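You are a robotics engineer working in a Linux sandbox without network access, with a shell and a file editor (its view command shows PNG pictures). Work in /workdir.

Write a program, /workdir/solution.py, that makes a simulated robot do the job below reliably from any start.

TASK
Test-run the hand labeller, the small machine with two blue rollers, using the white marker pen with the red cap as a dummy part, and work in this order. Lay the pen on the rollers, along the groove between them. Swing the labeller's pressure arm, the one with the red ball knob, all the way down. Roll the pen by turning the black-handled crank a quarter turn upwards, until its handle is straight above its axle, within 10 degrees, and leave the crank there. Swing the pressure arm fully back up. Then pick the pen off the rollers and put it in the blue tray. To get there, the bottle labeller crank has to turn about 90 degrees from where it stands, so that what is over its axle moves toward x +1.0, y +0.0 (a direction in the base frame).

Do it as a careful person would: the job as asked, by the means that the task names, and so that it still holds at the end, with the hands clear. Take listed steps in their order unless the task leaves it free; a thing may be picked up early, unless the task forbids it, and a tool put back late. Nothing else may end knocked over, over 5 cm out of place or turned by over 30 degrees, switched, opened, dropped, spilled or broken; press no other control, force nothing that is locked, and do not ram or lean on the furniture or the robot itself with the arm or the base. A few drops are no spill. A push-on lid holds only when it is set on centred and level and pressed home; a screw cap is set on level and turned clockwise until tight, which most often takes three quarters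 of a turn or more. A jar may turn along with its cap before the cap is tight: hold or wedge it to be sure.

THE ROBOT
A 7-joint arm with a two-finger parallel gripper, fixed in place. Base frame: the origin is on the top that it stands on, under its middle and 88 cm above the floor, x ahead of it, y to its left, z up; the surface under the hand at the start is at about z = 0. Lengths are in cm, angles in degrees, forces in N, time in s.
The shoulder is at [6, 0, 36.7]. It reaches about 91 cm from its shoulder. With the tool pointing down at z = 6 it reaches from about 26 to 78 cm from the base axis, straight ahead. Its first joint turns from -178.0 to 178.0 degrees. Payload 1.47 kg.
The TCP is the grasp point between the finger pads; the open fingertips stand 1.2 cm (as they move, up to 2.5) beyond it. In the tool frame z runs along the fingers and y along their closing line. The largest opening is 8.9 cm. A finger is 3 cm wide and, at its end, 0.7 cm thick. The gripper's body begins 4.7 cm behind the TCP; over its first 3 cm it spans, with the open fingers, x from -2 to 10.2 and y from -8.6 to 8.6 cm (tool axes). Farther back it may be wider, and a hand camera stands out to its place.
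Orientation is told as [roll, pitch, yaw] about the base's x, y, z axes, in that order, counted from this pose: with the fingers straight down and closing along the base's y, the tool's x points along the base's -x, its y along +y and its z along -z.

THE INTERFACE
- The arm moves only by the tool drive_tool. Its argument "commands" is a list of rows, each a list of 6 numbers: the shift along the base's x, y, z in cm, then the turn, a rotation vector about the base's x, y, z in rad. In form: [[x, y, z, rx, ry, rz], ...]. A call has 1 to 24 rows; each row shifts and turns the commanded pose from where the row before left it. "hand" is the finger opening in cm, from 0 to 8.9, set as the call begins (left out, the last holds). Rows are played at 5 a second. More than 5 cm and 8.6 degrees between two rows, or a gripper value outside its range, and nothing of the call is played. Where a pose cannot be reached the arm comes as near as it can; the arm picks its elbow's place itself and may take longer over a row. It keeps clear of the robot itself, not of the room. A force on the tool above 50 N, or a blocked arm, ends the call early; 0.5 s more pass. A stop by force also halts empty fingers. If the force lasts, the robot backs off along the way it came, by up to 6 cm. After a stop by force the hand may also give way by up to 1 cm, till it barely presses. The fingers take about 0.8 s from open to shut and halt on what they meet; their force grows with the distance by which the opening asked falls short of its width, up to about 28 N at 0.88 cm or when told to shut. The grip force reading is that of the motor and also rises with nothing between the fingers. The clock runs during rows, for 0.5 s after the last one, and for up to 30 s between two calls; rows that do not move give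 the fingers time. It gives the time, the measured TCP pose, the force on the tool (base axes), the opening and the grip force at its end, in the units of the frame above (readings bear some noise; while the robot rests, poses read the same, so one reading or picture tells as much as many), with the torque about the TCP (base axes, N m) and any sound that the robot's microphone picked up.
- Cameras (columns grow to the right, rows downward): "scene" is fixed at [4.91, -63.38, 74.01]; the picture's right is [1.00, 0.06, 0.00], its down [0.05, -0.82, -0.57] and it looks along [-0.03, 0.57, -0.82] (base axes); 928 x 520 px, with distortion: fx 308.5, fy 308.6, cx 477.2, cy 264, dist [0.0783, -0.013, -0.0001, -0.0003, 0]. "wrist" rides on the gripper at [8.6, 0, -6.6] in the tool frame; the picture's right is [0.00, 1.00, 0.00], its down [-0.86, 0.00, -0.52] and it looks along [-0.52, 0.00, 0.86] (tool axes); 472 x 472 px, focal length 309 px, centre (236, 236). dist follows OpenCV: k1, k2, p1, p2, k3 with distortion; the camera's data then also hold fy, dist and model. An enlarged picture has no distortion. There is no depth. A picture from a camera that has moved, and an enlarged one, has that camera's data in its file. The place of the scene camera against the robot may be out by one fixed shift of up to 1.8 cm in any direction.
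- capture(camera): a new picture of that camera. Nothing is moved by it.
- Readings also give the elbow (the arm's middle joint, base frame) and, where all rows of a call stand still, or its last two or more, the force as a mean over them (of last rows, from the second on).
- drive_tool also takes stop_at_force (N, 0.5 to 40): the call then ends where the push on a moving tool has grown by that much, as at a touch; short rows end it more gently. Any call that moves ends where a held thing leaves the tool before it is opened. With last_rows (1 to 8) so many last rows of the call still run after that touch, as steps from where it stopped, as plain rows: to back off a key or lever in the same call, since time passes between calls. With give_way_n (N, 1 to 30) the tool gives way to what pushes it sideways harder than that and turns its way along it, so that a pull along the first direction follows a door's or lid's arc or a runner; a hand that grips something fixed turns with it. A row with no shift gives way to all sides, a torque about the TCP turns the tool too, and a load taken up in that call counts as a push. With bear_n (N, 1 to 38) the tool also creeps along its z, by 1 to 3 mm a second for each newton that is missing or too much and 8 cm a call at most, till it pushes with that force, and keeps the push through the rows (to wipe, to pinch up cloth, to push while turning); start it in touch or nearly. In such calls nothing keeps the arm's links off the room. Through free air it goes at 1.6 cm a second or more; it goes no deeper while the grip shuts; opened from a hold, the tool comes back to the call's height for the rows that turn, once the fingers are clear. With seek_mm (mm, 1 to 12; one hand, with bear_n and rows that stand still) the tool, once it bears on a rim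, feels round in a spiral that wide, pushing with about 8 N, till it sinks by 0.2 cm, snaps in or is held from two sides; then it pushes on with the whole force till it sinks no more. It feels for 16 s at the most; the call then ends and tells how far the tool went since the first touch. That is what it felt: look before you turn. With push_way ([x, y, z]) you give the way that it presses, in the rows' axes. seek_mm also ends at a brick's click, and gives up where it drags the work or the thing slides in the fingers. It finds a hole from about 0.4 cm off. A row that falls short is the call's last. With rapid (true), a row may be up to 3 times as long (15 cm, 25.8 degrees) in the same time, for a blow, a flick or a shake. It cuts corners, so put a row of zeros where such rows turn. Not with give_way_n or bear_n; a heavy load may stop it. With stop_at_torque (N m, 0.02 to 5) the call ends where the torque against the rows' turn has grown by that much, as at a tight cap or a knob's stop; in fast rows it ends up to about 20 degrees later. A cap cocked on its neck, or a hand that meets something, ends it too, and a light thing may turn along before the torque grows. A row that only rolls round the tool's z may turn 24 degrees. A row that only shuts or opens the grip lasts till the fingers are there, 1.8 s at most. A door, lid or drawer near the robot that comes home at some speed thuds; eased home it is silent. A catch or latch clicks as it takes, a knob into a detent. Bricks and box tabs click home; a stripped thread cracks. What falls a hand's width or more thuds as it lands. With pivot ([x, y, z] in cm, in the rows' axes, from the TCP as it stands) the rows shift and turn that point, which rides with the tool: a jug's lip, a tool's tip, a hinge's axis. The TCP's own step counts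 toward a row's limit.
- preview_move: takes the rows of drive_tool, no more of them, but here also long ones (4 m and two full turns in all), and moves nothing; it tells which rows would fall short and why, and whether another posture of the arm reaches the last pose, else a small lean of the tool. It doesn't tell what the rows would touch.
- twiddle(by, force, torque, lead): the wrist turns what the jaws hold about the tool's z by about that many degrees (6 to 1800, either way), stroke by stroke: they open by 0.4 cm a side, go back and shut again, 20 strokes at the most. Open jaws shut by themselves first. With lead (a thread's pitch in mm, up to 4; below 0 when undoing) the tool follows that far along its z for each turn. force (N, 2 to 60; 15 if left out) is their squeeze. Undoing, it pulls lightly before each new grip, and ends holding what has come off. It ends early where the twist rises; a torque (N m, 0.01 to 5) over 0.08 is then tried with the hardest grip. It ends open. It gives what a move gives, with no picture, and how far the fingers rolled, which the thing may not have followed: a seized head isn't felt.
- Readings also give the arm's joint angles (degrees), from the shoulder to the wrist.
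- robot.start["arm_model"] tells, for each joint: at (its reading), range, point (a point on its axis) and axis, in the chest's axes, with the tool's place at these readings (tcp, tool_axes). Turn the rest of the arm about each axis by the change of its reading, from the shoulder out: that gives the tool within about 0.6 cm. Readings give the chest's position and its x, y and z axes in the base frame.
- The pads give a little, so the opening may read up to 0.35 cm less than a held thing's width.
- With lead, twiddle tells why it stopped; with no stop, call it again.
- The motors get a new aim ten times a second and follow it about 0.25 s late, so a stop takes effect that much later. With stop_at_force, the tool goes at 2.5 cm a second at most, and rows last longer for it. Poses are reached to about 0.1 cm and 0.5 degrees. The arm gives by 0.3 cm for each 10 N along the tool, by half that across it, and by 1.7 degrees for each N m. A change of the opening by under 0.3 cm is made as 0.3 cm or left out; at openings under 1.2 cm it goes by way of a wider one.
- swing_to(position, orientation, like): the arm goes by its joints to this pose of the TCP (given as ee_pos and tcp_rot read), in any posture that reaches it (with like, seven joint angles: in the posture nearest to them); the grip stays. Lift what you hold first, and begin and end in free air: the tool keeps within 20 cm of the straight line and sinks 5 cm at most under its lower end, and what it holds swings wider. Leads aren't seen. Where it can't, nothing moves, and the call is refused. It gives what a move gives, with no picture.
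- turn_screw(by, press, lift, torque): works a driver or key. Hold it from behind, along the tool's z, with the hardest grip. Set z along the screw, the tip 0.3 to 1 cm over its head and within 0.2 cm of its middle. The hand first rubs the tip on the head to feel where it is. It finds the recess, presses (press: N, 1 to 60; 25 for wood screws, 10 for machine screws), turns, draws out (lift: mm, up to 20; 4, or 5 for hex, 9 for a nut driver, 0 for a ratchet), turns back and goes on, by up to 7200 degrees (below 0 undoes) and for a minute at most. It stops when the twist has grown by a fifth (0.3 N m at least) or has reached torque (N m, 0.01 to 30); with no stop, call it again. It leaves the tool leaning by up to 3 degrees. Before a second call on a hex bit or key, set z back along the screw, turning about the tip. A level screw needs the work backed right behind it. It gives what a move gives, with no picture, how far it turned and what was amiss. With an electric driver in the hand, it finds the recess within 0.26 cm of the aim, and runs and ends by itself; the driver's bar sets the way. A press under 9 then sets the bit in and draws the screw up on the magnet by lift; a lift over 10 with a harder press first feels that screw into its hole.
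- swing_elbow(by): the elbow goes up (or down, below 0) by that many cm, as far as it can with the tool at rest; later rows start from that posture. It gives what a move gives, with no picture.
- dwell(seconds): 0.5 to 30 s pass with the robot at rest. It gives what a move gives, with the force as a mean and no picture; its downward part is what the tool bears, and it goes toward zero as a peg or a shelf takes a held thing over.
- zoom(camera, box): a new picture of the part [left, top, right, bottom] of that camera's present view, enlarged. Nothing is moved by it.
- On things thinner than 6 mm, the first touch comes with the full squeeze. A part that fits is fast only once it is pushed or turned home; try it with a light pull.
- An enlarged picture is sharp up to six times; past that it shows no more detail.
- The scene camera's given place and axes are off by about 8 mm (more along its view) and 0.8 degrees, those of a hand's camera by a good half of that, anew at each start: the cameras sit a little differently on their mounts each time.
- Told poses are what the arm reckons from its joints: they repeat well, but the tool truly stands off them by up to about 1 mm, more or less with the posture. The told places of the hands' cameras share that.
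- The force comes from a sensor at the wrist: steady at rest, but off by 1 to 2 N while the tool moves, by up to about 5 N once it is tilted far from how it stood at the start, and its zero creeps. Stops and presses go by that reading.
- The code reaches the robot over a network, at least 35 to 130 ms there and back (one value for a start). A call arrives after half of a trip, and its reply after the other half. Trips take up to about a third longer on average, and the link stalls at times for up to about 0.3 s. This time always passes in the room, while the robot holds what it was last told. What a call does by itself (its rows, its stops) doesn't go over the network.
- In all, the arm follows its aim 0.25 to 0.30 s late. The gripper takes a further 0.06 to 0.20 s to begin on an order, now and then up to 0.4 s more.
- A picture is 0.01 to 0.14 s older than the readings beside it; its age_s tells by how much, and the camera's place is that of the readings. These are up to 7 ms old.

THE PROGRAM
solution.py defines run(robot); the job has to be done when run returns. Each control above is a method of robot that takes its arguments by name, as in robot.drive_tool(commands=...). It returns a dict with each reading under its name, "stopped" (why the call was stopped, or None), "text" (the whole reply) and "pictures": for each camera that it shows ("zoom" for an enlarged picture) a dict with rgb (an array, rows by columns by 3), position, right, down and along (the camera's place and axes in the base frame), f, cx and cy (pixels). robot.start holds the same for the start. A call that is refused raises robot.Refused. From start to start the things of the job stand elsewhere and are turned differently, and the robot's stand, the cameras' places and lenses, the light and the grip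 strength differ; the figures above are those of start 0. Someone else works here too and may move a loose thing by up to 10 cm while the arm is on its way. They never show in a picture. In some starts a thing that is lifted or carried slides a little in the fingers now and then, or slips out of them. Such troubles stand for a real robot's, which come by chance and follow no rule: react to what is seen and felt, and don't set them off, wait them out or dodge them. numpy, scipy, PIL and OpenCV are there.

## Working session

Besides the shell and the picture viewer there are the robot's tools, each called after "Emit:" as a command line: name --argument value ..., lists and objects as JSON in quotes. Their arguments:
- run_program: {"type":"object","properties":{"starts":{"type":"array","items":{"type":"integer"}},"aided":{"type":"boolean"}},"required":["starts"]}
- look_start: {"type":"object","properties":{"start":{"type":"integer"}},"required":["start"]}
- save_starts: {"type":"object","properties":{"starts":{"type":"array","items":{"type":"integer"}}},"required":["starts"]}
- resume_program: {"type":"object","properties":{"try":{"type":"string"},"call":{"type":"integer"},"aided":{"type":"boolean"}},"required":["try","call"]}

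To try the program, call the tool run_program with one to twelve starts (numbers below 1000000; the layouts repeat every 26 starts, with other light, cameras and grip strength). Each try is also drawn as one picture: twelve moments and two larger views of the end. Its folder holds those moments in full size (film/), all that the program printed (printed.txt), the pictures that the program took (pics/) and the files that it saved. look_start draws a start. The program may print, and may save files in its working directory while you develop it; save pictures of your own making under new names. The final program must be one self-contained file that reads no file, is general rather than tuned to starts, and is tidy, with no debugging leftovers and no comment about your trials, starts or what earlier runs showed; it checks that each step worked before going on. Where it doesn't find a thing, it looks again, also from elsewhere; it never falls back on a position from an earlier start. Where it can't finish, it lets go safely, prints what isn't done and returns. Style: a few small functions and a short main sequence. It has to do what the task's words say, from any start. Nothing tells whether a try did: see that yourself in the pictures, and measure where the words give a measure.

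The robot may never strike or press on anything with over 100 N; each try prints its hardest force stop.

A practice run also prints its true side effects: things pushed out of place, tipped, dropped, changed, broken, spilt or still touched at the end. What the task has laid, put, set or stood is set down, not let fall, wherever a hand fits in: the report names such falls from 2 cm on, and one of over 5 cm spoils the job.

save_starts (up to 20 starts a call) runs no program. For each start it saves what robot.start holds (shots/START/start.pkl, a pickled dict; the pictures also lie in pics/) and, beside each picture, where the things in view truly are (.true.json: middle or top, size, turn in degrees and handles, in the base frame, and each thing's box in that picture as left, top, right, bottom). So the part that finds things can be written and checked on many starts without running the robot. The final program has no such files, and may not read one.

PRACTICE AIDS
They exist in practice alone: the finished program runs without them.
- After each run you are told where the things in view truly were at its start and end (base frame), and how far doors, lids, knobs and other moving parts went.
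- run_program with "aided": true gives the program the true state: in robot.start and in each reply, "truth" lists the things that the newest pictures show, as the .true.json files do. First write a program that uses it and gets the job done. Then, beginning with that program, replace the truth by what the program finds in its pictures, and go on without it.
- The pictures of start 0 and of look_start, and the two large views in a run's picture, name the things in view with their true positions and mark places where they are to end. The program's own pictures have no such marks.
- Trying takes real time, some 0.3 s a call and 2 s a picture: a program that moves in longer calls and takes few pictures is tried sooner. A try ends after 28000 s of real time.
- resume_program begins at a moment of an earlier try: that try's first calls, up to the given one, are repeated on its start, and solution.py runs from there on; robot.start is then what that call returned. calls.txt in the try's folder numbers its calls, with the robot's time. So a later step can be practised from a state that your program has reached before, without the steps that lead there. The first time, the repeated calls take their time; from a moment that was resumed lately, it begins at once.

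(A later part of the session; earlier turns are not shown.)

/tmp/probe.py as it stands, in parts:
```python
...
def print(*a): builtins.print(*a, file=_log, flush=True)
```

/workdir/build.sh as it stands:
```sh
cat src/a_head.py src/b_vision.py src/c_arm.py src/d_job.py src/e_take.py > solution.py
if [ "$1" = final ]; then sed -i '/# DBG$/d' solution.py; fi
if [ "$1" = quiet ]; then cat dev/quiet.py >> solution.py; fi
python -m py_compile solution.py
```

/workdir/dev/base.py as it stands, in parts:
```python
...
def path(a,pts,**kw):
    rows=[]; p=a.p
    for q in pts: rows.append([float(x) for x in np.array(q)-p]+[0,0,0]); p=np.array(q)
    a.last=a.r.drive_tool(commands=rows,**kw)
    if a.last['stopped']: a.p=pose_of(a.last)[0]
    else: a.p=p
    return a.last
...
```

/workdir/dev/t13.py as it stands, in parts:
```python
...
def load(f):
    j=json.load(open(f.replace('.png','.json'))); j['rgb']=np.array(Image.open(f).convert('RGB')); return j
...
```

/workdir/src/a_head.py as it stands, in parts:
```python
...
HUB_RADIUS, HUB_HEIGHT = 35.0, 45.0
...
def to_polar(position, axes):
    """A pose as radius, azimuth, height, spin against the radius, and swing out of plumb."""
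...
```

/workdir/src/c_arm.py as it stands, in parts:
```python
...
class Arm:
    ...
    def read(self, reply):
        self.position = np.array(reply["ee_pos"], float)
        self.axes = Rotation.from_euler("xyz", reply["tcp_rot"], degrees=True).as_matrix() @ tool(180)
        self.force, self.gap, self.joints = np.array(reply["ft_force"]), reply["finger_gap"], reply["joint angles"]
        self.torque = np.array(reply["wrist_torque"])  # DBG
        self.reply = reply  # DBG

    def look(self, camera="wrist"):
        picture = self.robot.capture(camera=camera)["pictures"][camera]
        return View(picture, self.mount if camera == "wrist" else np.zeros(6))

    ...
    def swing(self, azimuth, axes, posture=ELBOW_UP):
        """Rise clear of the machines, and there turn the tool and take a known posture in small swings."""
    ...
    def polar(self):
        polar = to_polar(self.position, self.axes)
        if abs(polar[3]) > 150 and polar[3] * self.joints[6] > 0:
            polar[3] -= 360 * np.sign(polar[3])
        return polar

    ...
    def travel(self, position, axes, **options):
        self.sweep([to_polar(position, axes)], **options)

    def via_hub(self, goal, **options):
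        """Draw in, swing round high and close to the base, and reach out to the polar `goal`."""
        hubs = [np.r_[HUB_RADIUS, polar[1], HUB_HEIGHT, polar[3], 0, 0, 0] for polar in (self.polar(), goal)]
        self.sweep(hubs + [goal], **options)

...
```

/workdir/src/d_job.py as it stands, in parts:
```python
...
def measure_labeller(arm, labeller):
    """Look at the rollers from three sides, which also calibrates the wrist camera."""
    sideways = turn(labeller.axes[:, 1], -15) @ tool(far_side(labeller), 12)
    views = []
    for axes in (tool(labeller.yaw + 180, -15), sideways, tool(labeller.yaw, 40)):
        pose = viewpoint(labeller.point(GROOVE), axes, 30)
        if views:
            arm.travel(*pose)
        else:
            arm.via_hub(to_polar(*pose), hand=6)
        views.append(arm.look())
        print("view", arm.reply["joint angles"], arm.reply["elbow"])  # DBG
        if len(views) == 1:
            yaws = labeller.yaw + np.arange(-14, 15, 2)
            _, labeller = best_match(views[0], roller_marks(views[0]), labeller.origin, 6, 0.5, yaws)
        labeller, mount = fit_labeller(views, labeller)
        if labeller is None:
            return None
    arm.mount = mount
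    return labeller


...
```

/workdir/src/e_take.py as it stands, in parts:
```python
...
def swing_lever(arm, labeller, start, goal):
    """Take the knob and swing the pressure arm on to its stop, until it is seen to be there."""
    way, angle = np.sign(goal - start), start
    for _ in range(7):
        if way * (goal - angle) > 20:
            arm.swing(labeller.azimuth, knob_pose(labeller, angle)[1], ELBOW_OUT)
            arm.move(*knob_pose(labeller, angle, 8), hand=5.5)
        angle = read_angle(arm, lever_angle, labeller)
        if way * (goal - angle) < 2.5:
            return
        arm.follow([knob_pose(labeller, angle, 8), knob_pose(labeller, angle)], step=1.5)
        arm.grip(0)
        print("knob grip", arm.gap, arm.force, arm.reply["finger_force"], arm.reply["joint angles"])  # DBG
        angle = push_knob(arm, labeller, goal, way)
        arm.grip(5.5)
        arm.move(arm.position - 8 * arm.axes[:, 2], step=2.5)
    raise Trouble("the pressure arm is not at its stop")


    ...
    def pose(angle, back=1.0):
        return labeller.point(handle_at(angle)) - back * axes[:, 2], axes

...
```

Emit:
run_program --starts '[22,21,14,68,102,123]'

```text
start 22: the program ran to its end; ended at 212 s after 120 calls; force stops 0; side effects: none; picture: runs/076_start22/film.png
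truly, at the start (base frame, cm): marker pen middle [31.9, -45.4, 0.9], turned -134.0 degrees; bottle labeller rollers top [57.0, -40.0, 6.7], turned -90.0 degrees; bottle labeller pressure arm middle [64.2, -40.0, 20.6], turned to -0.0 degrees (shut 0.0, open 85.0); bottle labeller crank middle [54.0, -43.8, 6.0], turned to 90.0 degrees (shut 0.0, open 360.0); catch tray middle [13.1, -75.5, 2.5], turned 63.0 degrees; vial crimper lever middle [52.8, -17.4, 30.0], turned to -0.0 degrees (shut 0.0, open 70.0); vial crimper ram middle [54.5, -11.0, 16.6], slid to -0.0 (shut 0.0, open 4.5); bottle cap middle [20.0, -21.0, 9.3], turned 155.0 degrees; uncrimped vial middle [27.3, -4.8, 3.2], turned -159.0 degrees; uncrimped vial middle [27.3, 0.9, 3.2], turned 132.0 degrees; bottle cap middle [28.0, -30.0, 9.3], turned -61.0 degrees; uncrimped vial middle [27.0, 6.7, 3.2], turned 142.0 degrees; serum vial middle [49.0, 9.5, 3.2], turned 24.0 degrees; desiccant canister middle [35.8, -16.5, 1.0], turned -107.0 degrees; uncrimped vial middle [20.7, -4.6, 3.2], turned -166.0 degrees; uncrimped vial middle [20.7, 1.0, 3.2], turned 39.0 degrees
truly, at the end (base frame, cm): marker pen middle [13.0, -73.9, 1.2], turned 36.0 degrees; bottle labeller rollers top [57.0, -40.0, 6.7], turned -90.0 degrees; bottle labeller pressure arm middle [64.2, -40.0, 20.6], turned to 0.0 degrees (shut 0.0, open 85.0); bottle labeller crank middle [54.9, -43.8, 6.9], turned to 179.2 degrees (shut 0.0, open 360.0); catch tray middle [13.1, -75.5, 2.5], turned 63.0 degrees; record pad middle [22.5, -99.0, 0.5], turned -87.0 degrees; sample tablet middle [35.8, -93.0, 0.8], turned -90.0 degrees; sample tablet middle [38.0, -93.0, 0.8], turned -90.0 degrees; sample dish middle [38.0, -93.0, 0.7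], turned -90.0 degrees; sample tablet middle [40.2, -93.0, 0.8], turned -90.0 degrees; pill bottle middle [20.0, -39.0, 4.9], turned -40.0 degrees; rubber stamp middle [27.0, -112.0, 3.9], turned -90.0 degrees
truly, parts that move: bottle labeller pressure arm turns from 0 (shut) to 85 (open) degrees: -0 at the start, -0 to 85 on the way, 0 at the end; bottle labeller crank turns from 0 (shut) to 360 (open) degrees: 90 at the start, 90 to 179.2 on the way, 179.2 at the end; vial crimper lever turns from 0 (shut) to 70 (open) degrees: -0 at the start, -0 to -0 on the way, -0 at the end; vial crimper ram slides from 0 (shut) to 45 (open) mm: -0 at the start, -0 to -0 on the way, -0 at the end; bottle labeller idle roller turns from 0 (shut) to 360 (open) degrees: 0 at the start, -207.6 to 0 on the way, -114.7 at the end; syrup filler stroke dial turns from 0 (shut) to 180 (open) degrees: 90 at the start, 90 to 90 on the way, 90 at the end; syrup filler lever turns from 0 (shut) to 60 (open) degrees: -0 at the start, -0 to -0 on the way, -0 at the end
   stop: time: 24.2
ee_pos: [29.36, -45.49, 20.55]
tcp_rot: [0.3, 9.1, 171.3]
ft_force: [0.5, 0.2, -0.3]
wrist_torque: [0.0, 0.04, 0.0]
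finger_gap: 3.0
finger_force: 0.0
joint angles: [-175.4, -64.2, 91.1, 116.5, 76.1, 79.4, -102.3]
elbow: [32.81, -3.08, 49.41]
out of reach, approached as far as the arm can: [ 29.36 -45.49  20.55] [ 0.5  0.2 -0.3]
   stop: time: 25.0
ee_pos: [29.5, -45.56, 21.05]
tcp_rot: [0.2, 9.1, 171.2]
ft_force: [0.0, 0.0, 0.1]
wrist_torque: [-0.01, -0.01, -0.01]
finger_gap: 3.0
finger_force: 0.0
joint angles: [-175.4, -61.9, 91.7, 116.2, 74.2, 78.0, -101.4]
elbow: [32.2, -3.2, 50.4]
out of reach, approached as far as the arm can: [ 29.5  -45.56  21.05] [0.  0.  0.1]
stroke
stroke
closed 1.68 [0.2 0.  0.6]

start 21: the program ran to its end; ended at 233 s after 127 calls; force stops 0; side effects: none; picture: runs/076_start21/film.png
truly, at the start (base frame, cm): marker pen middle [32.2, -46.3, 0.9], turned -91.0 degrees; bottle labeller rollers top [57.0, -40.0, 6.7], turned -90.0 degrees; bottle labeller pressure arm middle [64.2, -40.0, 20.6], turned to -0.0 degrees (shut 0.0, open 85.0); bottle labeller crank middle [54.0, -43.8, 6.0], turned to 90.0 degrees (shut 0.0, open 360.0); catch tray middle [10.1, -79.1, 2.5], turned -20.0 degrees; pill bottle middle [20.0, -39.0, 4.9], turned -40.0 degrees
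truly, at the end (base frame, cm): marker pen middle [8.5, -78.5, 1.2], turned 23.0 degrees; bottle labeller rollers top [57.0, -40.0, 6.7], turned -90.0 degrees; bottle labeller pressure arm middle [64.2, -40.0, 20.6], turned to 0.0 degrees (shut 0.0, open 85.0); bottle labeller crank middle [54.9, -43.8, 6.9], turned to 180.8 degrees (shut 0.0, open 360.0); catch tray middle [10.1, -79.1, 2.5], turned -20.0 degrees; record pad middle [22.5, -99.0, 0.5], turned -87.0 degrees; sample tablet middle [35.8, -93.0, 0.8], turned -90.0 degrees; sample tablet middle [38.0, -93.0, 0.8], turned -90.0 degrees; sample dish middle [38.0, -93.0, 0.7], turned -90.0 degrees; sample tablet middle [40.2, -93.0, 0.8], turned -90.0 degrees; rubber stamp middle [27.0, -112.0, 3.9], turned -90.0 degrees; pill bottle middle [20.0, -39.0, 4.9], turned -40.0 degrees
truly, parts that move: bottle labeller pressure arm turns from 0 (shut) to 85 (open) degrees: -0 at the start, -0 to 85 on the way, 0 at the end; bottle labeller crank turns from 0 (shut) to 360 (open) degrees: 90 at the start, 90 to 180.8 on the way, 180.8 at the end; vial crimper lever turns from 0 (shut) to 70 (open) degrees: -0 at the start, -0 to -0 on the way, -0 at the end; bottle labeller idle roller turns from 0 (shut) to 360 (open) degrees: 0 at the start, -239.5 to 1.7 on the way, -120.8 at the end; vial crimper ram slides from 0 (shut) to 45 (open) mm: -0 at the start, -0 to -0 on the way, -0 at the end; syrup filler stroke dial turns from 0 (shut) to 180 (open) degrees: 90 at the start, 90 to 90 on the way, 90 at the end
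stroke
stroke
stroke
closed 1.67 [0.1 0.4 1.5]

start 14: the program ran to its end; ended at 200 s after 116 calls; force stops 0; side effects: none; picture: runs/076_start14/film.png
truly, at the start (base frame, cm): marker pen middle [36.1, -41.7, 0.9], turned -32.0 degrees; bottle labeller rollers top [57.0, -40.0, 6.7], turned -90.0 degrees; bottle labeller pressure arm middle [64.2, -40.0, 20.6], turned to -0.0 degrees (shut 0.0, open 85.0); bottle labeller crank middle [54.0, -43.8, 6.0], turned to 90.0 degrees (shut 0.0, open 360.0); catch tray middle [26.4, -72.4, 2.5], turned -107.0 degrees; vial crimper lever middle [52.8, -17.4, 30.0], turned to -0.0 degrees (shut 0.0, open 70.0); vial crimper ram middle [54.5, -11.0, 16.6], slid to -0.0 (shut 0.0, open 4.5); bottle cap middle [20.0, -21.0, 9.3], turned 155.0 degrees; bottle cap middle [28.0, -30.0, 9.3], turned -61.0 degrees; uncrimped vial middle [27.3, -4.8, 3.2], turned -159.0 degrees; desiccant canister middle [35.8, -16.5, 1.0], turned -107.0 degrees; desiccant canister middle [36.1, -20.9, 1.0], turned -162.0 degrees; pill bottle middle [20.0, -21.0, 4.9], turned 155.0 degrees; uncrimped vial middle [27.3, 0.9, 3.2], turned 132.0 degrees; pill bottle middle [28.0, -30.0, 4.9], turned -61.0 degrees; uncrimped vial middle [20.7, -4.6, 3.2], turned -166.0 degrees
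truly, at the end (base frame, cm): marker pen middle [25.0, -70.7, 1.2], turned 57.0 degrees; bottle labeller rollers top [57.0, -40.0, 6.7], turned -90.0 degrees; bottle labeller pressure arm middle [64.2, -40.0, 20.6], turned to 0.0 degrees (shut 0.0, open 85.0); bottle labeller crank middle [54.9, -43.8, 6.9], turned to 179.1 degrees (shut 0.0, open 360.0); catch tray middle [26.4, -72.4, 2.5], turned -107.0 degrees; sample dish middle [38.0, -93.0, 0.7], turned -90.0 degrees; pill bottle middle [20.0, -39.0, 4.9], turned -40.0 degrees; bottle cap middle [28.0, -30.0, 9.3], turned -61.0 degrees; pill bottle middle [28.0, -30.0, 4.9], turned -61.0 degrees
truly, parts that move: bottle labeller pressure arm turns from 0 (shut) to 85 (open) degrees: -0 at the start, -0 to 85 on the way, 0 at the end; bottle labeller crank turns from 0 (shut) to 360 (open) degrees: 90 at the start, 90 to 179.1 on the way, 179.1 at the end; vial crimper lever turns from 0 (shut) to 70 (open) degrees: -0 at the start, -0 to -0 on the way, -0 at the end; vial crimper ram slides from 0 (shut) to 45 (open) mm: -0 at the start, -0 to -0 on the way, -0 at the end; bottle labeller idle roller turns from 0 (shut) to 360 (open) degrees: 0 at the start, -203.1 to 0 on the way, -128 at the end; syrup filler stroke dial turns from 0 (shut) to 180 (open) degrees: 90 at the start, 90 to 90 on the way, 90 at the end; syrup filler lever turns from 0 (shut) to 60 (open) degrees: -0 at the start, -0 to -0 on the way, -0 at the end
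stroke
shallow 1.58
closed 1.68 [ 0.4 -0.6  2.3]

start 68: the program ran to its end; ended at 204 s after 114 calls; force stops 0; side effects: none; picture: runs/076_start68/film.png
truly, at the start (base frame, cm): marker pen middle [63.4, 15.4, 0.9], turned 27.0 degrees; bottle labeller rollers top [82.7, 2.1, 6.7], turned -135.0 degrees; bottle labeller pressure arm middle [87.8, -3.0, 20.6], turned to -0.0 degrees (shut 0.0, open 85.0); bottle labeller crank middle [77.9, 1.6, 6.0], turned to 90.0 degrees (shut 0.0, open 360.0); catch tray middle [28.4, 12.9, 2.5], turned 166.0 degrees; thickness gauge plunger middle [40.5, -39.1, 24.4], slid to 4.99 (shut 0.0, open 5.0); syrup filler lever middle [60.1, -35.9, 26.6], turned to -0.0 degrees (shut 0.0, open 60.0); thickness gauge data key middle [39.1, -37.6, 15.3], slid to -0.0 (shut 0.0, open 0.3); sample tablet middle [33.4, -23.5, 0.8], turned -135.0 degrees; sample tablet middle [31.8, -21.9, 0.8], turned -135.0 degrees; sample tablet middle [30.3, -20.4, 0.8], turned -135.0 degrees; sample dish middle [31.8, -21.9, 0.7], turned -135.0 degrees; syrup filler stroke dial middle [73.2, -26.5, 9.0], turned to 90.0 degrees (shut 0.0, open 180.0)
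truly, at the end (base frame, cm): marker pen middle [28.9, 13.3, 1.2], turned -10.0 degrees; bottle labeller rollers top [82.7, 2.1, 6.7], turned -135.0 degrees; bottle labeller pressure arm middle [87.8, -3.0, 20.6], turned to 0.0 degrees (shut 0.0, open 85.0); bottle labeller crank middle [78.6, 1.0, 6.9], turned to 179.6 degrees (shut 0.0, open 360.0); catch tray middle [28.4, 12.9, 2.5], turned 166.0 degrees; pill bottle middle [57.3, 29.0, 4.9], turned -85.0 degrees; record pad middle [16.6, -15.2, 0.5], turned -132.0 degrees; sample tablet middle [30.3, -20.4, 0.8], turned -135.0 degrees; sample tablet middle [31.8, -21.9, 0.8], turned -135.0 degrees; sample dish middle [31.8, -21.9, 0.7], turned -135.0 degrees; sample tablet middle [33.4, -23.5, 0.8], turned -135.0 degrees; bottle cap middle [69.3, 29.7, 9.3], turned -106.0 degrees
truly, parts that move: bottle labeller pressure arm turns from 0 (shut) to 85 (open) degrees: -0 at the start, -0 to 85 on the way, 0 at the end; bottle labeller crank turns from 0 (shut) to 360 (open) degrees: 90 at the start, 90 to 179.6 on the way, 179.6 at the end; thickness gauge plunger slides from 0 (shut) to 50 (open) mm: 49.9 at the start, 49.9 to 49.9 on the way, 49.9 at the end; syrup filler lever turns from 0 (shut) to 60 (open) degrees: -0 at the start, -0 to -0 on the way, -0 at the end; thickness gauge data key slides from 0 (shut) to 3 (open) mm: -0 at the start, -0 to -0 on the way, -0 at the end; syrup filler stroke dial turns from 0 (shut) to 180 (open) degrees: 90 at the start, 90 to 90 on the way, 90 at the end; bottle labeller idle roller turns from 0 (shut) to 360 (open) degrees: 0 at the start, -233.3 to 1 on the way, -134.1 at the end; vial crimper lever turns from 0 (shut) to 70 (open) degrees: -0 at the start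, -0 to -0 on the way, -0 at the end
stroke
closed 1.68 [ 0.1 -1.1  0.7]

start 102: the program ran to its end; ended at 208 s after 118 calls; force stops 0; side effects: none; picture: runs/076_start102/film.png
truly, at the start (base frame, cm): marker pen middle [40.1, 56.5, 0.9], turned -172.0 degrees; bottle labeller rollers top [57.0, 60.0, 6.7], turned -90.0 degrees; bottle labeller pressure arm middle [64.2, 60.0, 20.6], turned to -0.0 degrees (shut 0.0, open 85.0); bottle labeller crank middle [54.0, 56.2, 6.0], turned to 90.0 degrees (shut 0.0, open 360.0); catch tray middle [4.7, 34.7, 2.5], turned 48.0 degrees
truly, at the end (base frame, cm): marker pen middle [4.7, 34.7, 1.3], turned -128.0 degrees; bottle labeller rollers top [57.0, 60.0, 6.7], turned -90.0 degrees; bottle labeller pressure arm middle [64.0, 60.0, 20.6], turned to 1.5 degrees (shut 0.0, open 85.0); bottle labeller crank middle [54.9, 56.2, 6.9], turned to 181.3 degrees (shut 0.0, open 360.0); catch tray middle [4.7, 34.7, 2.5], turned 48.0 degrees; pill bottle middle [20.0, 61.0, 4.9], turned -40.0 degrees; record pad middle [22.5, 1.0, 0.5], turned -87.0 degrees; bottle cap middle [28.0, 70.0, 9.3], turned -61.0 degrees
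truly, parts that move: bottle labeller pressure arm turns from 0 (shut) to 85 (open) degrees: -0 at the start, -0 to 85 on the way, 1.5 at the end; bottle labeller crank turns from 0 (shut) to 360 (open) degrees: 90 at the start, 90 to 181.3 on the way, 181.3 at the end; bottle labeller idle roller turns from 0 (shut) to 360 (open) degrees: 0 at the start, -202.9 to 0 on the way, -99.8 at the end; syrup filler stroke dial turns from 0 (shut) to 180 (open) degrees: 90 at the start, 90 to 90 on the way, 90 at the end; syrup filler lever turns from 0 (shut) to 60 (open) degrees: -0 at the start, -0 to -0 on the way, -0 at the end
stroke
stroke
closed 1.68 [ 0.7 -0.7  1.3]

start 123: the program ran to its end; ended at 201 s after 115 calls; force stops 0; side effects: none; picture: runs/076_start123/film.png
truly, at the start (base frame, cm): marker pen middle [55.8, -4.1, 0.9], turned 111.0 degrees; bottle labeller rollers top [68.6, 12.0, 6.7], turned -45.0 degrees; bottle labeller pressure arm middle [73.7, 17.1, 20.6], turned to -0.0 degrees (shut 0.0, open 85.0); bottle labeller crank middle [69.1, 7.3, 6.0], turned to 90.0 degrees (shut 0.0, open 360.0); catch tray middle [45.5, -48.4, 2.5], turned -104.0 degrees; vial crimper lever middle [49.6, 25.0, 30.0], turned to -0.0 degrees (shut 0.0, open 70.0); vial crimper ram middle [46.3, 30.8, 16.6], slid to -0.0 (shut 0.0, open 4.5); bottle cap middle [41.0, -1.4, 9.3], turned -16.0 degrees; bottle cap middle [29.0, -0.7, 9.3], turned -160.0 degrees; desiccant canister middle [37.0, 13.7, 1.0], turned -62.0 degrees; desiccant canister middle [40.3, 10.8, 1.0], turned -117.0 degrees; pill bottle middle [41.0, -1.4, 4.9], turned -16.0 degrees; pill bottle middle [29.0, -0.7, 4.9], turned -160.0 degrees; uncrimped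 vial middle [22.7, 15.9, 3.2], turned -114.0 degrees; desiccant canister middle [43.5, 7.5, 1.0], turned 61.0 degrees; uncrimped vial middle [17.9, 11.4, 3.2], turned -121.0 degrees
truly, at the end (base frame, cm): marker pen middle [44.8, -48.3, 1.2], turned 80.0 degrees; bottle labeller crank middle [69.8, 7.9, 6.9], turned to 181.1 degrees (shut 0.0, open 360.0); catch tray middle [45.5, -48.4, 2.5], turned -104.0 degrees; pill bottle middle [41.7, -13.4, 4.9], turned 5.0 degrees
truly, parts that move: bottle labeller pressure arm turns from 0 (shut) to 85 (open) degrees: -0 at the start, -0 to 85 on the way, -0 at the end; bottle labeller crank turns from 0 (shut) to 360 (open) degrees: 90 at the start, 90 to 181.2 on the way, 181.1 at the end; vial crimper lever turns from 0 (shut) to 70 (open) degrees: -0 at the start, -0 to -0 on the way, -0 at the end; vial crimper ram slides from 0 (shut) to 45 (open) mm: -0 at the start, -0 to -0 on the way, -0 at the end; bottle labeller idle roller turns from 0 (shut) to 360 (open) degrees: 0 at the start, -148.9 to 2.1 on the way, -55.3 at the end; syrup filler stroke dial turns from 0 (shut) to 180 (open) degrees: 90 at the start, 90 to 90 on the way, 90 at the end; syrup filler lever turns from 0 (shut) to 60 (open) degrees: -0 at the start, -0 to -0 on the way, -0 at the end
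stroke
stroke
closed 1.68 [0.3 0.3 2.6]
```

```bash
cd /workdir && for s in 22 102; do echo == $s; grep -vE "scores|^ee_pos|^tcp|^ft_|^wrist|^finger|^fit " runs/076_start$s/log.txt | cut -c1-150 | head -90; done
```

```text
== 22
view [-172.1, -36.0, 116.0, 103.6, 52.3, 59.5, 103.3] [25.51, -2.09, 59.1]
view [-164.5, -28.8, 117.7, 112.1, 41.8, 40.2, 23.0] [22.9, -0.09, 61.21]
view [-171.0, -33.0, 108.8, 120.4, 86.8, 60.2, -110.6] [24.0, -2.2, 60.32]
plan [((False, 0, 0), 0), ((False, 0, -1.5), 3)]
elbow [-157.2, -48.0, 87.2] [-157.4, -13.8, 95.1]
   stop: time: 24.2
joint angles: [-175.4, -64.2, 91.1, 116.5, 76.1, 79.4, -102.3]
elbow: [32.81, -3.08, 49.41]
out of reach, approached as far as the arm can: [ 29.36 -45.49  20.55] [ 0.5  0.2 -0.3]
unwind [-175.4, -64.2, 91.1, 116.5, 76.1, 79.4, -102.3]
   stop: time: 25.0
joint angles: [-175.4, -61.9, 91.7, 116.2, 74.2, 78.0, -101.4]
elbow: [32.2, -3.2, 50.4]
out of reach, approached as far as the arm can: [ 29.5  -45.56  21.05] [0.  0.  0.1]
swing from [-175.4, -61.9, 91.7, 116.2, 74.2, 78.0, -101.4] [ 29.5  -45.56  21.05]
  swing 27.6 [-87.0, 10.4, 23.9, 113.6, 1.0, 46.5, -37.8] None
  swing 28.8 [-83.2, 9.7, 21.0, 101.3, -1.1, 54.4, -17.4] None
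  swing 29.9 [-63.9, 12.6, 1.2, 84.4, -0.1, 63.1, -0.1] None
grasp [-0.01  0.04 -0.02] 1.68 [0.1 0.1 0.3]
in hand [-0.4  -0.13  1.92] [-0.986 -0.004 -0.167]
held [ 0.08  0.09 10.06] [ 0.004  1.    -0.006]
   stop: stopped in row 7: the force on the tool chang [ 56.68 -40.31  10.03] [ 0.4  0.  -0.4]
touch [ 0.09 -0.1   8.08] 7.34 [ 0.4  0.  -0.4] [-0.01  0.04 -0.01]
Done: lay the pen on the rollers
swing from [-18.7, 26.6, -26.5, 62.9, 6.5, 84.2, 48.5] [ 54.68 -38.44  46.98]
  swing 65.7 [-46.6, 15.3, 12.5, 80.1, -10.1, 68.1, 46.2] None
  swing 67.3 [-83.8, 12.6, 53.1, 92.9, -20.6, 55.0, 42.2] None
  swing 68.8 [-113.5, 24.1, 89.0, 102.0, -44.2, 48.1, 45.7] None
lever -1.5 0.73
knob grip 2.56 [-0.5 -0.8  0. ] 21.5 [-67.4, 51.1, 49.7, 84.0, -72.6, 39.2, 66.6]
  leg 62.8 2.6 2.56 [13.3 -6.5 -1.4] [-75.8, 43.1, 50.4, 96.3, -72.7, 32.8, 85.0]
  leg 42.4 5.6 2.56 [13.4 -4.9  5.8] [-81.9, 37.4, 49.4, 105.8, -73.7, 25.6, 103.4]
  leg 23.7 7.4 2.56 [ 7.5 -1.2 13. ] [-83.3, 34.3, 44.8, 111.6, -78.2, 18.5, 121.2]
  leg 4.6 6.8 2.56 [ 3.6 -1.3 13.6] [-82.4, 35.3, 40.4, 113.4, -87.8, 15.5, 140.6]
  leg -0.6 8.7 2.56 [ 1.9  0.  20.5] [-81.7, 36.1, 39.0, 113.3, -91.2, 14.8, 143.6]
  leg -1.2 10.6 2.52 [ 5.7 -1.1 22.9] [-81.4, 36.4, 38.6, 112.9, -92.5, 14.5, 144.7]
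lever 84.5 0.78
Done: swing the pressure arm down
swing from [-112.4, 15.4, 82.6, 103.1, -31.3, 42.9, 95.7] [ 54.64 -38.39  47.06]
  swing 96.9 [-95.1, 6.3, 57.8, 102.9, 0.4, 40.2, 66.4] None
  swing 98.1 [-81.7, 5.9, 41.0, 101.4, 17.9, 43.3, 46.3] None
  swing 99.5 [-54.1, 6.9, 8.5, 98.4, 35.2, 50.6, 27.1] None
crank 2.0 0.54
crank grip 2.56 [-0.1 -0.2 -0.4]
crank lag 95 -0.2 2.64 [-2.9 -0.4 -1.2]
crank 91.0 0.46
Done: turn the crank
swing from [-50.6, 6.6, 4.8, 98.6, 35.8, 50.5, 26.8] [ 54.68 -38.4   47.07]
  swing 121.5 [-80.2, 5.9, 39.3, 101.4, 18.5, 43.3, 45.5] None
  swing 122.8 [-102.5, 8.0, 66.1, 103.1, -2.7, 40.1, 68.3] None
  swing 124.4 [-113.2, 23.4, 88.4, 101.8, -43.2, 47.9, 102.5] None
lever 84.5 0.77
knob grip 2.56 [-2.5  1.3 -0.2] 22.0 [-88.5, 39.4, 48.1, 113.7, -91.4, 21.2, 140.0]
  leg 64.8 6.0 2.56 [-18.    6.7  -5.9] [-87.5, 38.2, 52.1, 110.8, -79.7, 26.7, 113.6]
  leg 43.4 4.6 2.56 [-16.6   3.9  -2.4] [-83.9, 41.7, 54.7, 103.7, -76.9, 32.6, 97.0]
  leg 21.3 3.8 2.52 [-15.2   1.1  -1.9] [-76.9, 46.6, 54.1, 94.3, -75.7, 37.3, 80.8]
  leg -1.2 3.6 2.52 [-14.6  -0.1   1.2] [-69.3, 53.8, 53.6, 83.1, -76.4, 42.3, 66.9]
  leg -3.6 3.6 2.52 [-14.9  -0.5   2.1] [-68.3, 54.4, 53.2, 81.9, -76.4, 42.5, 66.5]
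  leg -4.8 4.9 2.52 [-22.4   1.1   5. ] [-67.9, 54.9, 53.0, 81.1, -76.3, 42.4, 66.4]
lever -1.0 0.69
Done: swing the pressure arm up
swing from [-112.6, 28.4, 91.1, 101.0, -49.3, 51.3, 48.2] [ 54.66 -38.5   47.02]
  swing 151.7 [-94.9, 11.3, 62.8, 97.9, -19.3, 48.0, 24.1] None
  swing 153.4 [-54.1, 9.2, 18.1, 91.7, -6.0, 54.9, 9.5] None
  swing 154.6 [-37.5, 12.6, -0.9, 84.5, 0.1, 63.0, 0.0] None
tray [ 12.7 -75.7   0. ] 65
stroke
stroke
ledge [2.59 1.48 7.72] [-0.4 -0.  -0.4]
closed 1.68 [0.2 0.  0.6]
tray plan 0 -70 12 0 0
tray seen [array([ 0.2, -1.1,  0. ])]
in hand [ 0.09 -0.18  1.91] [-1.    -0.002  0.002]
tray plan 0 -60 12 1.5 0
   stop: stopped in row 8: the force on the tool chang [ 13.   -73.83   3.29] [-0.2 -0.6  0.1]
tray touch [-0.05  0.    0.29] [-0.2 -0.6  0.1]
Done: put the pen in the tray
== 102
view [66.9, 48.9, -14.0, 61.3, -3.2, 59.9, -119.7] [17.11, 22.88, 52.1]
view [69.0, 47.6, -25.2, 66.2, 17.3, 51.4, -45.8] [17.0, 22.39, 53.0]
view [103.1, 62.8, -61.8, 77.5, 20.5, 44.1, 57.7] [4.3, 27.51, 47.89]
elbow [103.1, 62.8, -61.8] [84.5, 47.1, -29.2]
plan [((False, 0, 0), 9), ((False, 0, -1.5), 12)]
grasp [-0.05 -0.08 -0.03] 1.68 [0.1 0.5 0. ]
in hand [-0.14 -0.01  2.31] [-0.854 -0.003 -0.521]
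held [1.000e-02 1.700e-01 1.014e+01] [-0.008 -0.998  0.062]
   stop: stopped in row 8: the force on the tool chang [57.01 58.84 10.03] [-0.1 -0.7  1.1]
touch [ 0.04 -0.01  7.98] 7.13 [-0.1 -0.7  1.1] [0.04 0.04 0.04]
Done: lay the pen on the rollers
swing from [-8.8, 16.9, 60.6, 92.5, 5.3, 53.8, -46.0] [46.23 47.22 47.02]
  swing 53.6 [-27.9, 12.9, 80.1, 105.1, -2.3, 37.1, -30.2] None
  swing 55.1 [-39.2, 20.4, 94.4, 113.0, -37.1, 26.1, 6.4] None
  swing 56.5 [-45.7, 13.9, 96.2, 118.0, -60.7, 14.0, 40.3] None
lever 0.0 0.75
knob grip 2.55 [-1.4  0.7  0.6] 28.1 [21.3, 74.1, 45.9, 50.9, -81.2, 18.0, 28.7]
  leg 65.0 6.2 2.6 [20.2 13.9 -0.2] [19.7, 64.8, 41.2, 63.7, -94.4, 16.0, 33.4]
  leg 48.4 9.4 2.6 [20.3 12.2  7.5] [20.5, 58.7, 37.6, 71.5, -104.2, 15.1, 35.5]
  leg 35.9 13.5 2.55 [16.4  5.5 17.7] [22.1, 55.2, 35.4, 76.3, -114.3, 15.9, 38.0]
  leg 25.9 16.0 2.55 [ 7.5 -4.6 28.4] [23.6, 53.5, 34.0, 79.6, -121.2, 17.6, 37.6]
  leg 16.1 16.2 2.55 [ 1.7 -6.9 31.3] [24.8, 53.3, 33.1, 81.4, -125.5, 18.4, 36.6]
  leg 3.9 13.9 2.55 [-3.2 -8.7 29.5] [25.1, 55.0, 33.6, 82.2, -128.8, 19.6, 39.2]
  leg -0.3 16.0 2.55 [-3.4 -8.3 33.6] [25.1, 56.1, 34.2, 82.1, -131.3, 20.6, 41.2]
  leg -0.7 18.2 2.55 [-2.1 -7.  36.5] [25.1, 56.6, 34.3, 81.6, -131.9, 20.7, 41.5]
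lever 85.5 0.8
Done: swing the pressure arm down
swing from [-1.1, -3.3, 49.5, 123.1, -9.2, 4.5, -54.9] [46.2  47.18 46.95]
  swing 88.4 [7.4, -0.7, 43.5, 113.9, -30.1, 23.9, 28.4] None
  swing 90.6 [40.4, 4.2, 16.0, 103.2, -37.7, 43.9, 98.9] None
  swing 92.5 [73.2, 11.2, -14.9, 91.9, -36.0, 59.6, 162.6] None
crank -3.0 0.52
crank grip 2.55 [0.  0.4 0.3]
crank lag 95 0.9 2.6 [-2.1  1.4 -1.6]
crank 89.0 0.45
Done: turn the crank
swing from [120.1, 26.7, -75.3, 94.2, -5.9, 51.8, 144.9] [46.28 47.16 46.97]
  swing 113.9 [84.8, 4.3, -30.3, 104.2, -33.1, 41.4, 96.3] None
  swing 116.0 [79.2, -0.6, -28.1, 113.9, -33.1, 23.9, 30.8] None
  swing 119.2 [-45.5, 14.8, 96.5, 117.8, -61.7, 14.8, -15.9] None
lever 85.0 0.81
knob grip 2.55 [-1.2 -2.3  0.3] 28.2 [17.3, 61.0, 45.5, 83.2, -125.4, 24.8, 26.0]
  leg 71.8 12.3 2.55 [-21.3 -15.  -15.9] [14.3, 61.5, 49.1, 81.8, -115.1, 23.6, 29.7]
  leg 56.3 10.6 2.55 [-23.2 -13.9 -10. ] [13.6, 62.9, 51.0, 77.9, -110.3, 23.6, 31.9]
  leg 39.9 9.5 2.52 [-24.2 -12.   -6.5] [13.1, 66.9, 54.5, 71.8, -104.8, 24.4, 31.5]
  leg 22.1 8.3 2.52 [-24.8 -11.1  -0.5] [14.8, 71.8, 56.5, 63.0, -98.8, 24.4, 31.6]
  leg 3.3 7.2 2.55 [-23.8  -8.5   4.3] [18.5, 78.7, 59.2, 50.5, -92.0, 24.5, 27.5]
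  leg -2.1 7.5 2.72 [-22.5  -5.2   5.4] [20.6, 81.3, 60.4, 45.3, -89.6, 24.7, 22.8]
  leg -4.7 7.4 3.08 [-15.6   5.5   3.5] [22.7, 83.3, 61.2, 41.1, -88.2, 24.8, 19.7]
  leg -7.1 7.5 3.08 [-11.4  13.7   2.3] [24.7, 85.1, 62.1, 37.2, -86.8, 25.0, 16.7]
lever 1.5 0.81
Done: swing the pressure arm up
swing from [-41.3, 23.6, 96.9, 116.2, -72.9, 22.8, 46.6] [46.16 47.16 47.07]
  swing 148.8 [-34.3, 27.0, 95.8, 109.5, -54.6, 37.6, 31.6] None
  swing 150.8 [7.5, 6.3, 44.7, 100.2, -9.0, 44.2, 3.6] None
  swing 152.3 [48.1, 12.6, 1.6, 84.5, -0.3, 63.0, 0.1] None
tray [ 4.8 34.8  0. ] 50
stroke
stroke
ledge [ 2.54 -0.52  7.7 ] [ 0.4 -0.4  0.5]
closed 1.68 [ 0.7 -0.7  1.3]
tray plan 0 -40 0 0 0
tray seen [array([0.5, 0.6, 0. ])]
in hand [-0.61  0.19  2.71] [0.858 0.012 0.513]
tray plan 0 -40 0 0 0
   stop: stopped in row 9: the force on the tool chang [ 4.12 34.29  3.67] [ 0.3 -0.6  1.2]
tray touch [ 0.05  0.06 -0.14] [ 0.3 -0.6  1.2]
Done: put the pen in the tray
```

```bash
cd /workdir && for s in 21 14 68 123; do echo == $s; grep -E "swing|knob grip|tray plan|tray touch|view " runs/076_start$s/log.txt | cut -c1-130; done
```

```text
== 21
view [-80.7, 20.4, 37.5, 110.9, -3.4, 41.3, 140.0] [11.39, -13.4, 62.7]
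view [-83.9, 22.6, 47.0, 111.5, -29.5, 36.5, 75.3] [11.4, -14.11, 62.41]
view [-126.4, 49.7, 76.3, 127.5, -44.5, 18.5, -22.8] [-3.6, -21.69, 54.7]
swing from [-29.4, 24.0, -9.3, 64.6, -2.3, 82.6, 52.5] [ 54.81 -38.27  46.99]
  swing 69.6 [-54.6, 15.7, 22.7, 80.6, -14.0, 67.9, 48.7] None
  swing 71.2 [-91.4, 15.3, 63.0, 92.8, -25.2, 55.9, 44.8] None
  swing 72.5 [-112.7, 24.0, 88.5, 101.7, -43.9, 48.2, 45.8] None
knob grip 2.55 [-2.1 -1.5  0.9] 22.4 [-67.0, 50.3, 48.6, 84.7, -73.0, 38.1, 67.1]
Done: swing the pressure arm down
swing from [-112.4, 15.7, 83.1, 103.1, -32.7, 43.1, 96.5] [ 54.7  -38.31  47.06]
  swing 98.9 [-100.3, 7.4, 63.7, 103.0, -1.7, 40.0, 67.5] None
  swing 100.2 [-81.9, 6.0, 41.3, 101.3, 17.9, 43.4, 46.0] None
  swing 101.7 [-55.3, 6.5, 10.0, 99.0, 35.3, 49.8, 27.2] None
swing from [-50.0, 6.6, 4.2, 98.6, 35.9, 50.7, 26.9] [ 54.73 -38.26  46.99]
  swing 124.3 [-82.2, 6.0, 41.6, 101.3, 18.2, 43.5, 45.9] None
  swing 125.7 [-102.6, 7.9, 66.4, 103.3, -3.2, 39.8, 68.4] None
  swing 127.3 [-112.6, 23.4, 88.0, 101.6, -43.1, 48.0, 102.3] None
knob grip 2.55 [0.5 0.  1.1] 22.2 [-88.1, 39.8, 47.9, 113.4, -92.2, 21.2, 141.1]
Done: swing the pressure arm up
swing from [-112.9, 27.7, 91.0, 101.4, -49.0, 50.4, 48.3] [ 54.79 -38.3   47.02]
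  swing 153.6 [-94.9, 11.0, 62.9, 98.1, -18.9, 47.8, 23.9] None
  swing 155.3 [-54.8, 9.1, 18.9, 92.0, -5.9, 54.5, 9.5] None
  swing 156.5 [-37.2, 12.6, -1.1, 84.5, 0.1, 63.1, 0.2] None
tray plan 8 80 -20 0 0
tray plan 0 -70 20 1.5 0
tray touch [-0.02 -0.03  0.01] [-0.2 -0.3  1. ]
== 14
view [-92.6, 34.2, 55.7, 102.3, -23.6, 47.9, 149.7] [9.49, -19.11, 59.31]
view [-66.7, 16.7, 26.9, 113.9, -12.2, 32.5, 58.8] [13.31, -10.89, 63.38]
view [-120.7, 38.2, 71.6, 127.0, -6.2, 16.8, -55.4] [0.39, -19.21, 58.71]
swing from [-55.6, 26.9, 30.6, 62.9, -20.7, 86.0, 61.8] [ 54.67 -38.34  47.03]
  swing 56.9 [-77.7, 22.6, 54.7, 78.9, -28.0, 72.5, 56.5] None
  swing 58.1 [-95.8, 19.5, 70.7, 91.9, -31.5, 58.4, 48.8] None
  swing 59.2 [-113.2, 23.8, 88.7, 102.1, -44.0, 47.7, 46.1] None
knob grip 2.57 [-0.8 -2.   0.5] 23.9 [-67.0, 50.5, 48.8, 84.4, -72.4, 38.6, 66.5]
Done: swing the pressure arm down
swing from [-111.1, 15.7, 81.9, 102.5, -32.3, 43.9, 96.1] [ 54.71 -38.3   46.99]
  swing 86.7 [-94.2, 6.2, 57.1, 102.9, -0.2, 40.2, 67.1] None
  swing 87.9 [-81.7, 6.0, 41.1, 101.3, 18.1, 43.5, 46.1] None
  swing 89.3 [-55.0, 6.8, 9.7, 98.5, 34.7, 50.3, 28.0] None
swing from [-49.4, 6.5, 3.6, 98.7, 36.0, 50.5, 27.0] [ 54.77 -38.27  47.08]
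  swing 111.3 [-80.7, 5.9, 40.0, 101.3, 18.6, 43.5, 45.8] None
  swing 113.3 [-101.5, 7.7, 65.1, 103.1, -2.3, 40.0, 68.1] None
  swing 115.0 [-112.8, 23.3, 88.0, 101.9, -43.1, 47.6, 102.4] None
knob grip 2.57 [ 0.3 -0.6  0. ] 23.8 [-88.2, 39.7, 48.3, 113.5, -91.3, 21.7, 140.4]
Done: swing the pressure arm up
swing from [-112.5, 28.1, 91.0, 101.2, -49.4, 51.1, 48.4] [ 54.8  -38.31  46.97]
  swing 145.4 [-94.7, 11.6, 63.0, 97.7, -19.6, 48.5, 24.5] None
  swing 147.0 [-53.7, 9.2, 17.7, 91.6, -5.8, 55.0, 9.6] None
  swing 148.2 [-37.8, 12.4, -0.3, 84.9, 0.0, 62.6, 0.1] None
tray plan 0 -60 8 1.5 0
tray plan 0 -50 4 1.5 1.5
tray touch [ 0.03 -0.07  0.42] [-0.5  0.5  0. ]
== 68
view [12.6, 51.2, -7.3, 55.4, -7.0, 64.6, -125.0] [31.59, 5.0, 50.98]
view [17.3, 39.2, -17.7, 78.6, 11.2, 44.8, -49.2] [27.88, 5.11, 56.2]
view [58.0, 54.1, -57.7, 90.0, 12.7, 34.5, 57.4] [23.2, 19.2, 51.6]
swing from [-25.4, 17.6, 28.2, 79.2, 3.7, 68.9, -45.9] [67.91  1.68 46.95]
  swing 59.3 [-45.9, 12.1, 50.5, 93.3, -3.1, 53.0, -30.8] None
  swing 60.7 [-76.1, 13.7, 83.0, 105.1, -19.0, 38.1, -8.5] None
  swing 62.3 [-82.5, 31.0, 97.2, 110.3, -60.4, 37.8, 30.1] None
knob grip 2.61 [-1.8  1.7 -0.6] 22.1 [-29.4, 74.1, 56.7, 52.2, -74.1, 32.7, 14.6]
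Done: swing the pressure arm down
swing from [-84.1, 25.4, 95.7, 111.0, -53.2, 33.6, -30.4] [67.95  1.78 47.04]
  swing 92.3 [-60.8, 3.7, 66.5, 107.6, -27.7, 35.0, 22.3] None
  swing 94.5 [-14.0, 5.5, 22.8, 100.6, -34.4, 47.1, 93.4] None
  swing 96.5 [37.4, 11.2, -29.0, 93.6, -32.4, 56.4, 159.1] None
swing from [73.3, 26.1, -76.3, 95.3, -5.6, 50.5, 142.7] [67.96  1.67 47.03]
  swing 118.0 [35.0, 5.5, -28.8, 101.5, -27.9, 44.5, 89.5] None
  swing 120.2 [6.1, 1.4, -2.1, 108.4, -21.6, 32.9, 18.4] None
  swing 122.9 [-84.8, 24.1, 95.4, 111.4, -51.2, 32.1, -31.6] None
knob grip 2.55 [-3.5  0.4 -1. ] 22.1 [-30.5, 56.1, 42.2, 86.9, -99.5, 21.8, 5.3]
Done: swing the pressure arm up
swing from [-84.3, 24.4, 95.5, 111.2, -52.5, 33.0, 26.8] [67.99  1.83 47.04]
  swing 152.8 [-71.8, 8.6, 77.4, 105.8, -17.0, 36.6, 5.5] None
  swing 154.8 [-11.5, 6.5, 14.3, 96.7, -3.6, 48.4, -0.4] None
  swing 155.8 [1.7, 12.6, -0.1, 84.5, 0.3, 62.9, -0.4] None
tray plan 0 -40 0 0 0
tray plan 0 -40 0 0 0
tray touch [-0.01  0.06  0.1 ] [-0.9 -0.6  0.7]
== 123
view [-1.0, 16.9, 4.8, 110.1, 12.3, 42.4, 131.3] [19.5, 0.19, 63.18]
view [-2.0, 13.3, 12.4, 116.7, -8.3, 31.5, 63.3] [17.78, 0.71, 64.0]
view [-46.8, 13.2, 48.3, 129.1, 55.4, 21.6, -94.9] [15.8, -4.68, 64.39]
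swing from [-14.3, 31.0, 46.1, 61.4, -30.6, 89.2, 70.0] [66.9  11.77 47.05]
  swing 57.3 [-29.9, 24.6, 58.7, 78.1, -32.4, 74.3, 62.3] None
  swing 58.6 [-47.2, 22.2, 73.9, 90.8, -36.8, 61.3, 55.2] None
  swing 59.9 [-62.2, 22.4, 87.0, 101.1, -44.4, 49.3, 50.0] None
knob grip 2.57 [ 0.7 -1.9  1. ] 28.2 [-18.9, 49.5, 49.8, 86.1, -75.3, 40.8, 72.7]
Done: swing the pressure arm down
swing from [-58.6, 13.2, 77.8, 102.2, -31.4, 44.2, 100.2] [66.87 11.72 47.01]
  swing 89.0 [-49.7, 6.8, 62.6, 103.5, -4.8, 39.4, 74.2] None
  swing 90.2 [-39.3, 5.9, 48.8, 102.4, 13.8, 41.4, 53.1] None
  swing 91.6 [-13.8, 5.6, 18.8, 101.0, 32.8, 46.1, 32.2] None
swing from [-10.4, 5.6, 15.2, 100.6, 32.9, 46.7, 32.1] [66.92 11.73 47.08]
  swing 113.1 [-30.0, 4.9, 38.8, 102.6, 16.4, 41.3, 51.2] None
  swing 114.5 [-56.0, 8.4, 69.7, 103.5, -7.9, 39.5, 76.0] None
  swing 116.0 [-62.4, 21.8, 86.8, 101.5, -43.9, 48.7, 107.2] None
knob grip 2.57 [-2.  -2.  -0.1] 28.1 [-39.3, 37.2, 48.8, 116.1, -92.9, 23.8, 146.9]
Done: swing the pressure arm up
swing from [-62.5, 26.8, 90.2, 100.8, -50.0, 52.1, 53.2] [66.85 11.72 47.06]
  swing 142.8 [-44.1, 11.0, 61.6, 97.6, -21.2, 49.0, 28.2] None
  swing 144.5 [-1.1, 9.0, 14.0, 91.8, -5.9, 54.8, 11.3] None
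  swing 145.6 [10.0, 12.9, 1.1, 84.1, -0.4, 63.3, 0.2] None
tray plan 0 -50 0 0 0
tray plan 0 -50 0 0 0
tray touch [ 0.02 -0.06  0.26] [-0.1 -0.1  0.9]
```

```bash
cd /workdir && python - <<'E'
from dev.sub import sub
sub('src/d_job.py',('''        if views:
            arm.travel(*pose)
        else:
            arm.via_hub(to_polar(*pose), hand=6)
        views.append(arm.look())
''','''        if not views:
            arm.via_hub(np.r_[HUB_RADIUS, labeller.azimuth, HUB_HEIGHT, arm.polar()[3], 0, 0, 0], hand=6)
            arm.swing(labeller.azimuth, pose[1])
        arm.travel(*pose)
        views.append(arm.look())
'''))
sub('src/e_take.py',('''    for _ in range(7):
        if way * (goal - angle) > 20:''','''    for tolerance in (1.2, 1.2, 2.5, 2.5, 2.5, 2.5, 2.5):
        if way * (goal - angle) > 20:'''),('''        if way * (goal - angle) < 2.5:''','''        if way * (goal - angle) < tolerance:'''))
E
python - <<'E'
import sys,pickle; sys.path.insert(0,'/workdir')
import numpy as np
for s in range(26):
    d=pickle.load(open(f'/workdir/shots/{s}/start.pkl','rb')); p=np.array(d['ee_pos'])
    print(s,p.round(),round(np.hypot(p[0]-6,p[1])),np.round(d['tcp_rot']),np.round(d['joint angles']))
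print([j['range'] for j in d['arm_model']['joints']] if isinstance(d['arm_model'],dict) and 'joints' in d['arm_model'] else d['arm_model'])
E
```

```text
0 [ 19. -39.  46.] 41 [0. 0. 0.] [-76. -13.   4. 109.   1.  84. 108.]
1 [ 25. -43.  43.] 47 [0. 0. 0.] [-67.  -2.   1. 102.   0.  80. 114.]
2 [11. 38. 43.] 39 [ 0.  0. -0.] [  75.  -18.    6.  118.    2.   80. -100.]
3 [ 34. -32.  42.] 42 [0. 0. 0.] [-41. -11.  -7. 114.  -2.  78. 132.]
4 [  5. -45.  46.] 45 [0. 0. 0.] [-93.  -6.   2. 101.   0.  85.  89.]
5 [ 19. -35.  43.] 37 [0. 0. 0.] [-74. -21.   5. 121.   2.  80. 110.]
6 [  5. -36.  40.] 36 [0. 0. 0.] [-99. -24.   6. 129.   2.  75.  85.]
7 [ 35. -30.  42.] 42 [0. 0. 0.] [-51. -12.   4. 114.   1.  78. 133.]
8 [36. 19. 41.] 36 [ 0. -0. -0.] [  78.  -31.  -35.  125.  -18.   81. -130.]
9 [  7. -50.  45.] 50 [0. 0. 0.] [-88.   4.  -1.  91.   0.  85.  91.]
10 [ 46. -11.  41.] 41 [ 0.  0. -0.] [-51. -16.  31. 117.   8.  77. 157.]
11 [ -1. -39.  38.] 39 [0. 0. 0.] [-106.  -17.    5.  126.    2.   71.   79.]
12 [ 44. -15.  48.] 41 [0. 0. 0.] [-45. -14.  20. 106.   5.  88. 154.]
13 [  2. -42.  46.] 43 [0. 0. 0.] [-98. -10.   3. 106.   0.  83.  84.]
14 [ 37. -13.  44.] 33 [0. 0. 0.] [-93. -48.  45. 122.  32.  95. 123.]
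15 [ 45. -11.  43.] 40 [0. 0. 0.] [-43. -16.  23. 114.   6.  80. 158.]
16 [ 45. -16.  48.] 42 [0. 0. 0.] [-57. -12.  30. 102.   6.  88. 152.]
17 [ 28. -43.  42.] 48 [ 0. -0.  0.] [-61.   0.  -1. 102.   0.  78. 118.]
18 [ 12. -37.  42.] 38 [0. 0. 0.] [-84. -20.   3. 122.   1.  78.  99.]
19 [ 36. -29.  42.] 42 [0. 0. 0.] [-50. -12.   6. 114.   1.  78. 135.]
20 [ 46. -11.  44.] 41 [0. 0. 0.] [-51. -16.  31. 112.   8.  82. 158.]
21 [ -2. -48.  41.] 49 [-0.  0.  0.] [-98.   2.  -1. 100.   0.  77.  81.]
22 [39. -5. 44.] 33 [-0.  0. -0.] [-94. -62.  47. 122.  42. 105. 126.]
23 [ 40. -13.  48.] 37 [ 0.  0. -0.] [-43. -22.  18. 112.   6.  89. 153.]
24 [42. 24. 46.] 43 [-0.  0.  0.] [  38.   -8.   -5.  104.   -1.   84. -146.]
25 [ 26. -31.  43.] 37 [0. 0. 0.] [-62. -22.   4. 121.   2.  81. 122.]
{'at': [-62.08, -21.48, 4.19, 120.72, 1.59, 80.68, 121.56], 'range': [[-175.0, 175.0], [-116.0, 118.0], [-175.0, 175.0], [-3.0, 181.0], [-175.0, 175.0], [-95.0, 178.0], [-175.0, 175.0]], 'point': [[6.0, 0.0, 0.0], [6.0, 0.0, 0.0], [0.98, 9.48, 27.27], [3.6, 5.35, 29.19], [22.12, -24.4, 31.3], [22.12, -24.4, 31.3], [26.11, -30.88, 21.6]], 'axis': [[0.0, 0.0, 1.0], [0.8836, 0.4682, 0.0], [-0.1714, 0.3235, 0.9306], [0.8495, 0.527, -0.0267], [0.5166, -0.8409, -0.1615], [0.8521, 0.5234, 0.0006], [0.0007, -0.0001, -1.0]], 'slides': [False, False, False, False, False, False, False], 'tcp': [26.12, -30.88, 6.62], 'tool_axes': [[-1.0, 0.0001, -0.0007], [0.0001, 1.0, -0.0001], [0.0007, -0.0001, -1.0]]}
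```

```bash
cd /workdir && sh build.sh quiet && python - <<'E'
s=open('/workdir/dev/quiet.py').read(); print(s)
E
```

```text
import builtins
_log = open("log.txt", "w")
def print(*a):
    builtins.print(*a, file=_log, flush=True)
    if str(a[0]).startswith(("Stopped", "stroke", "shallow", "rake", "closed")) or "left the tool" in str(a) or "left the t" in str(a) or "reach" in str(a): builtins.print(*a)
```

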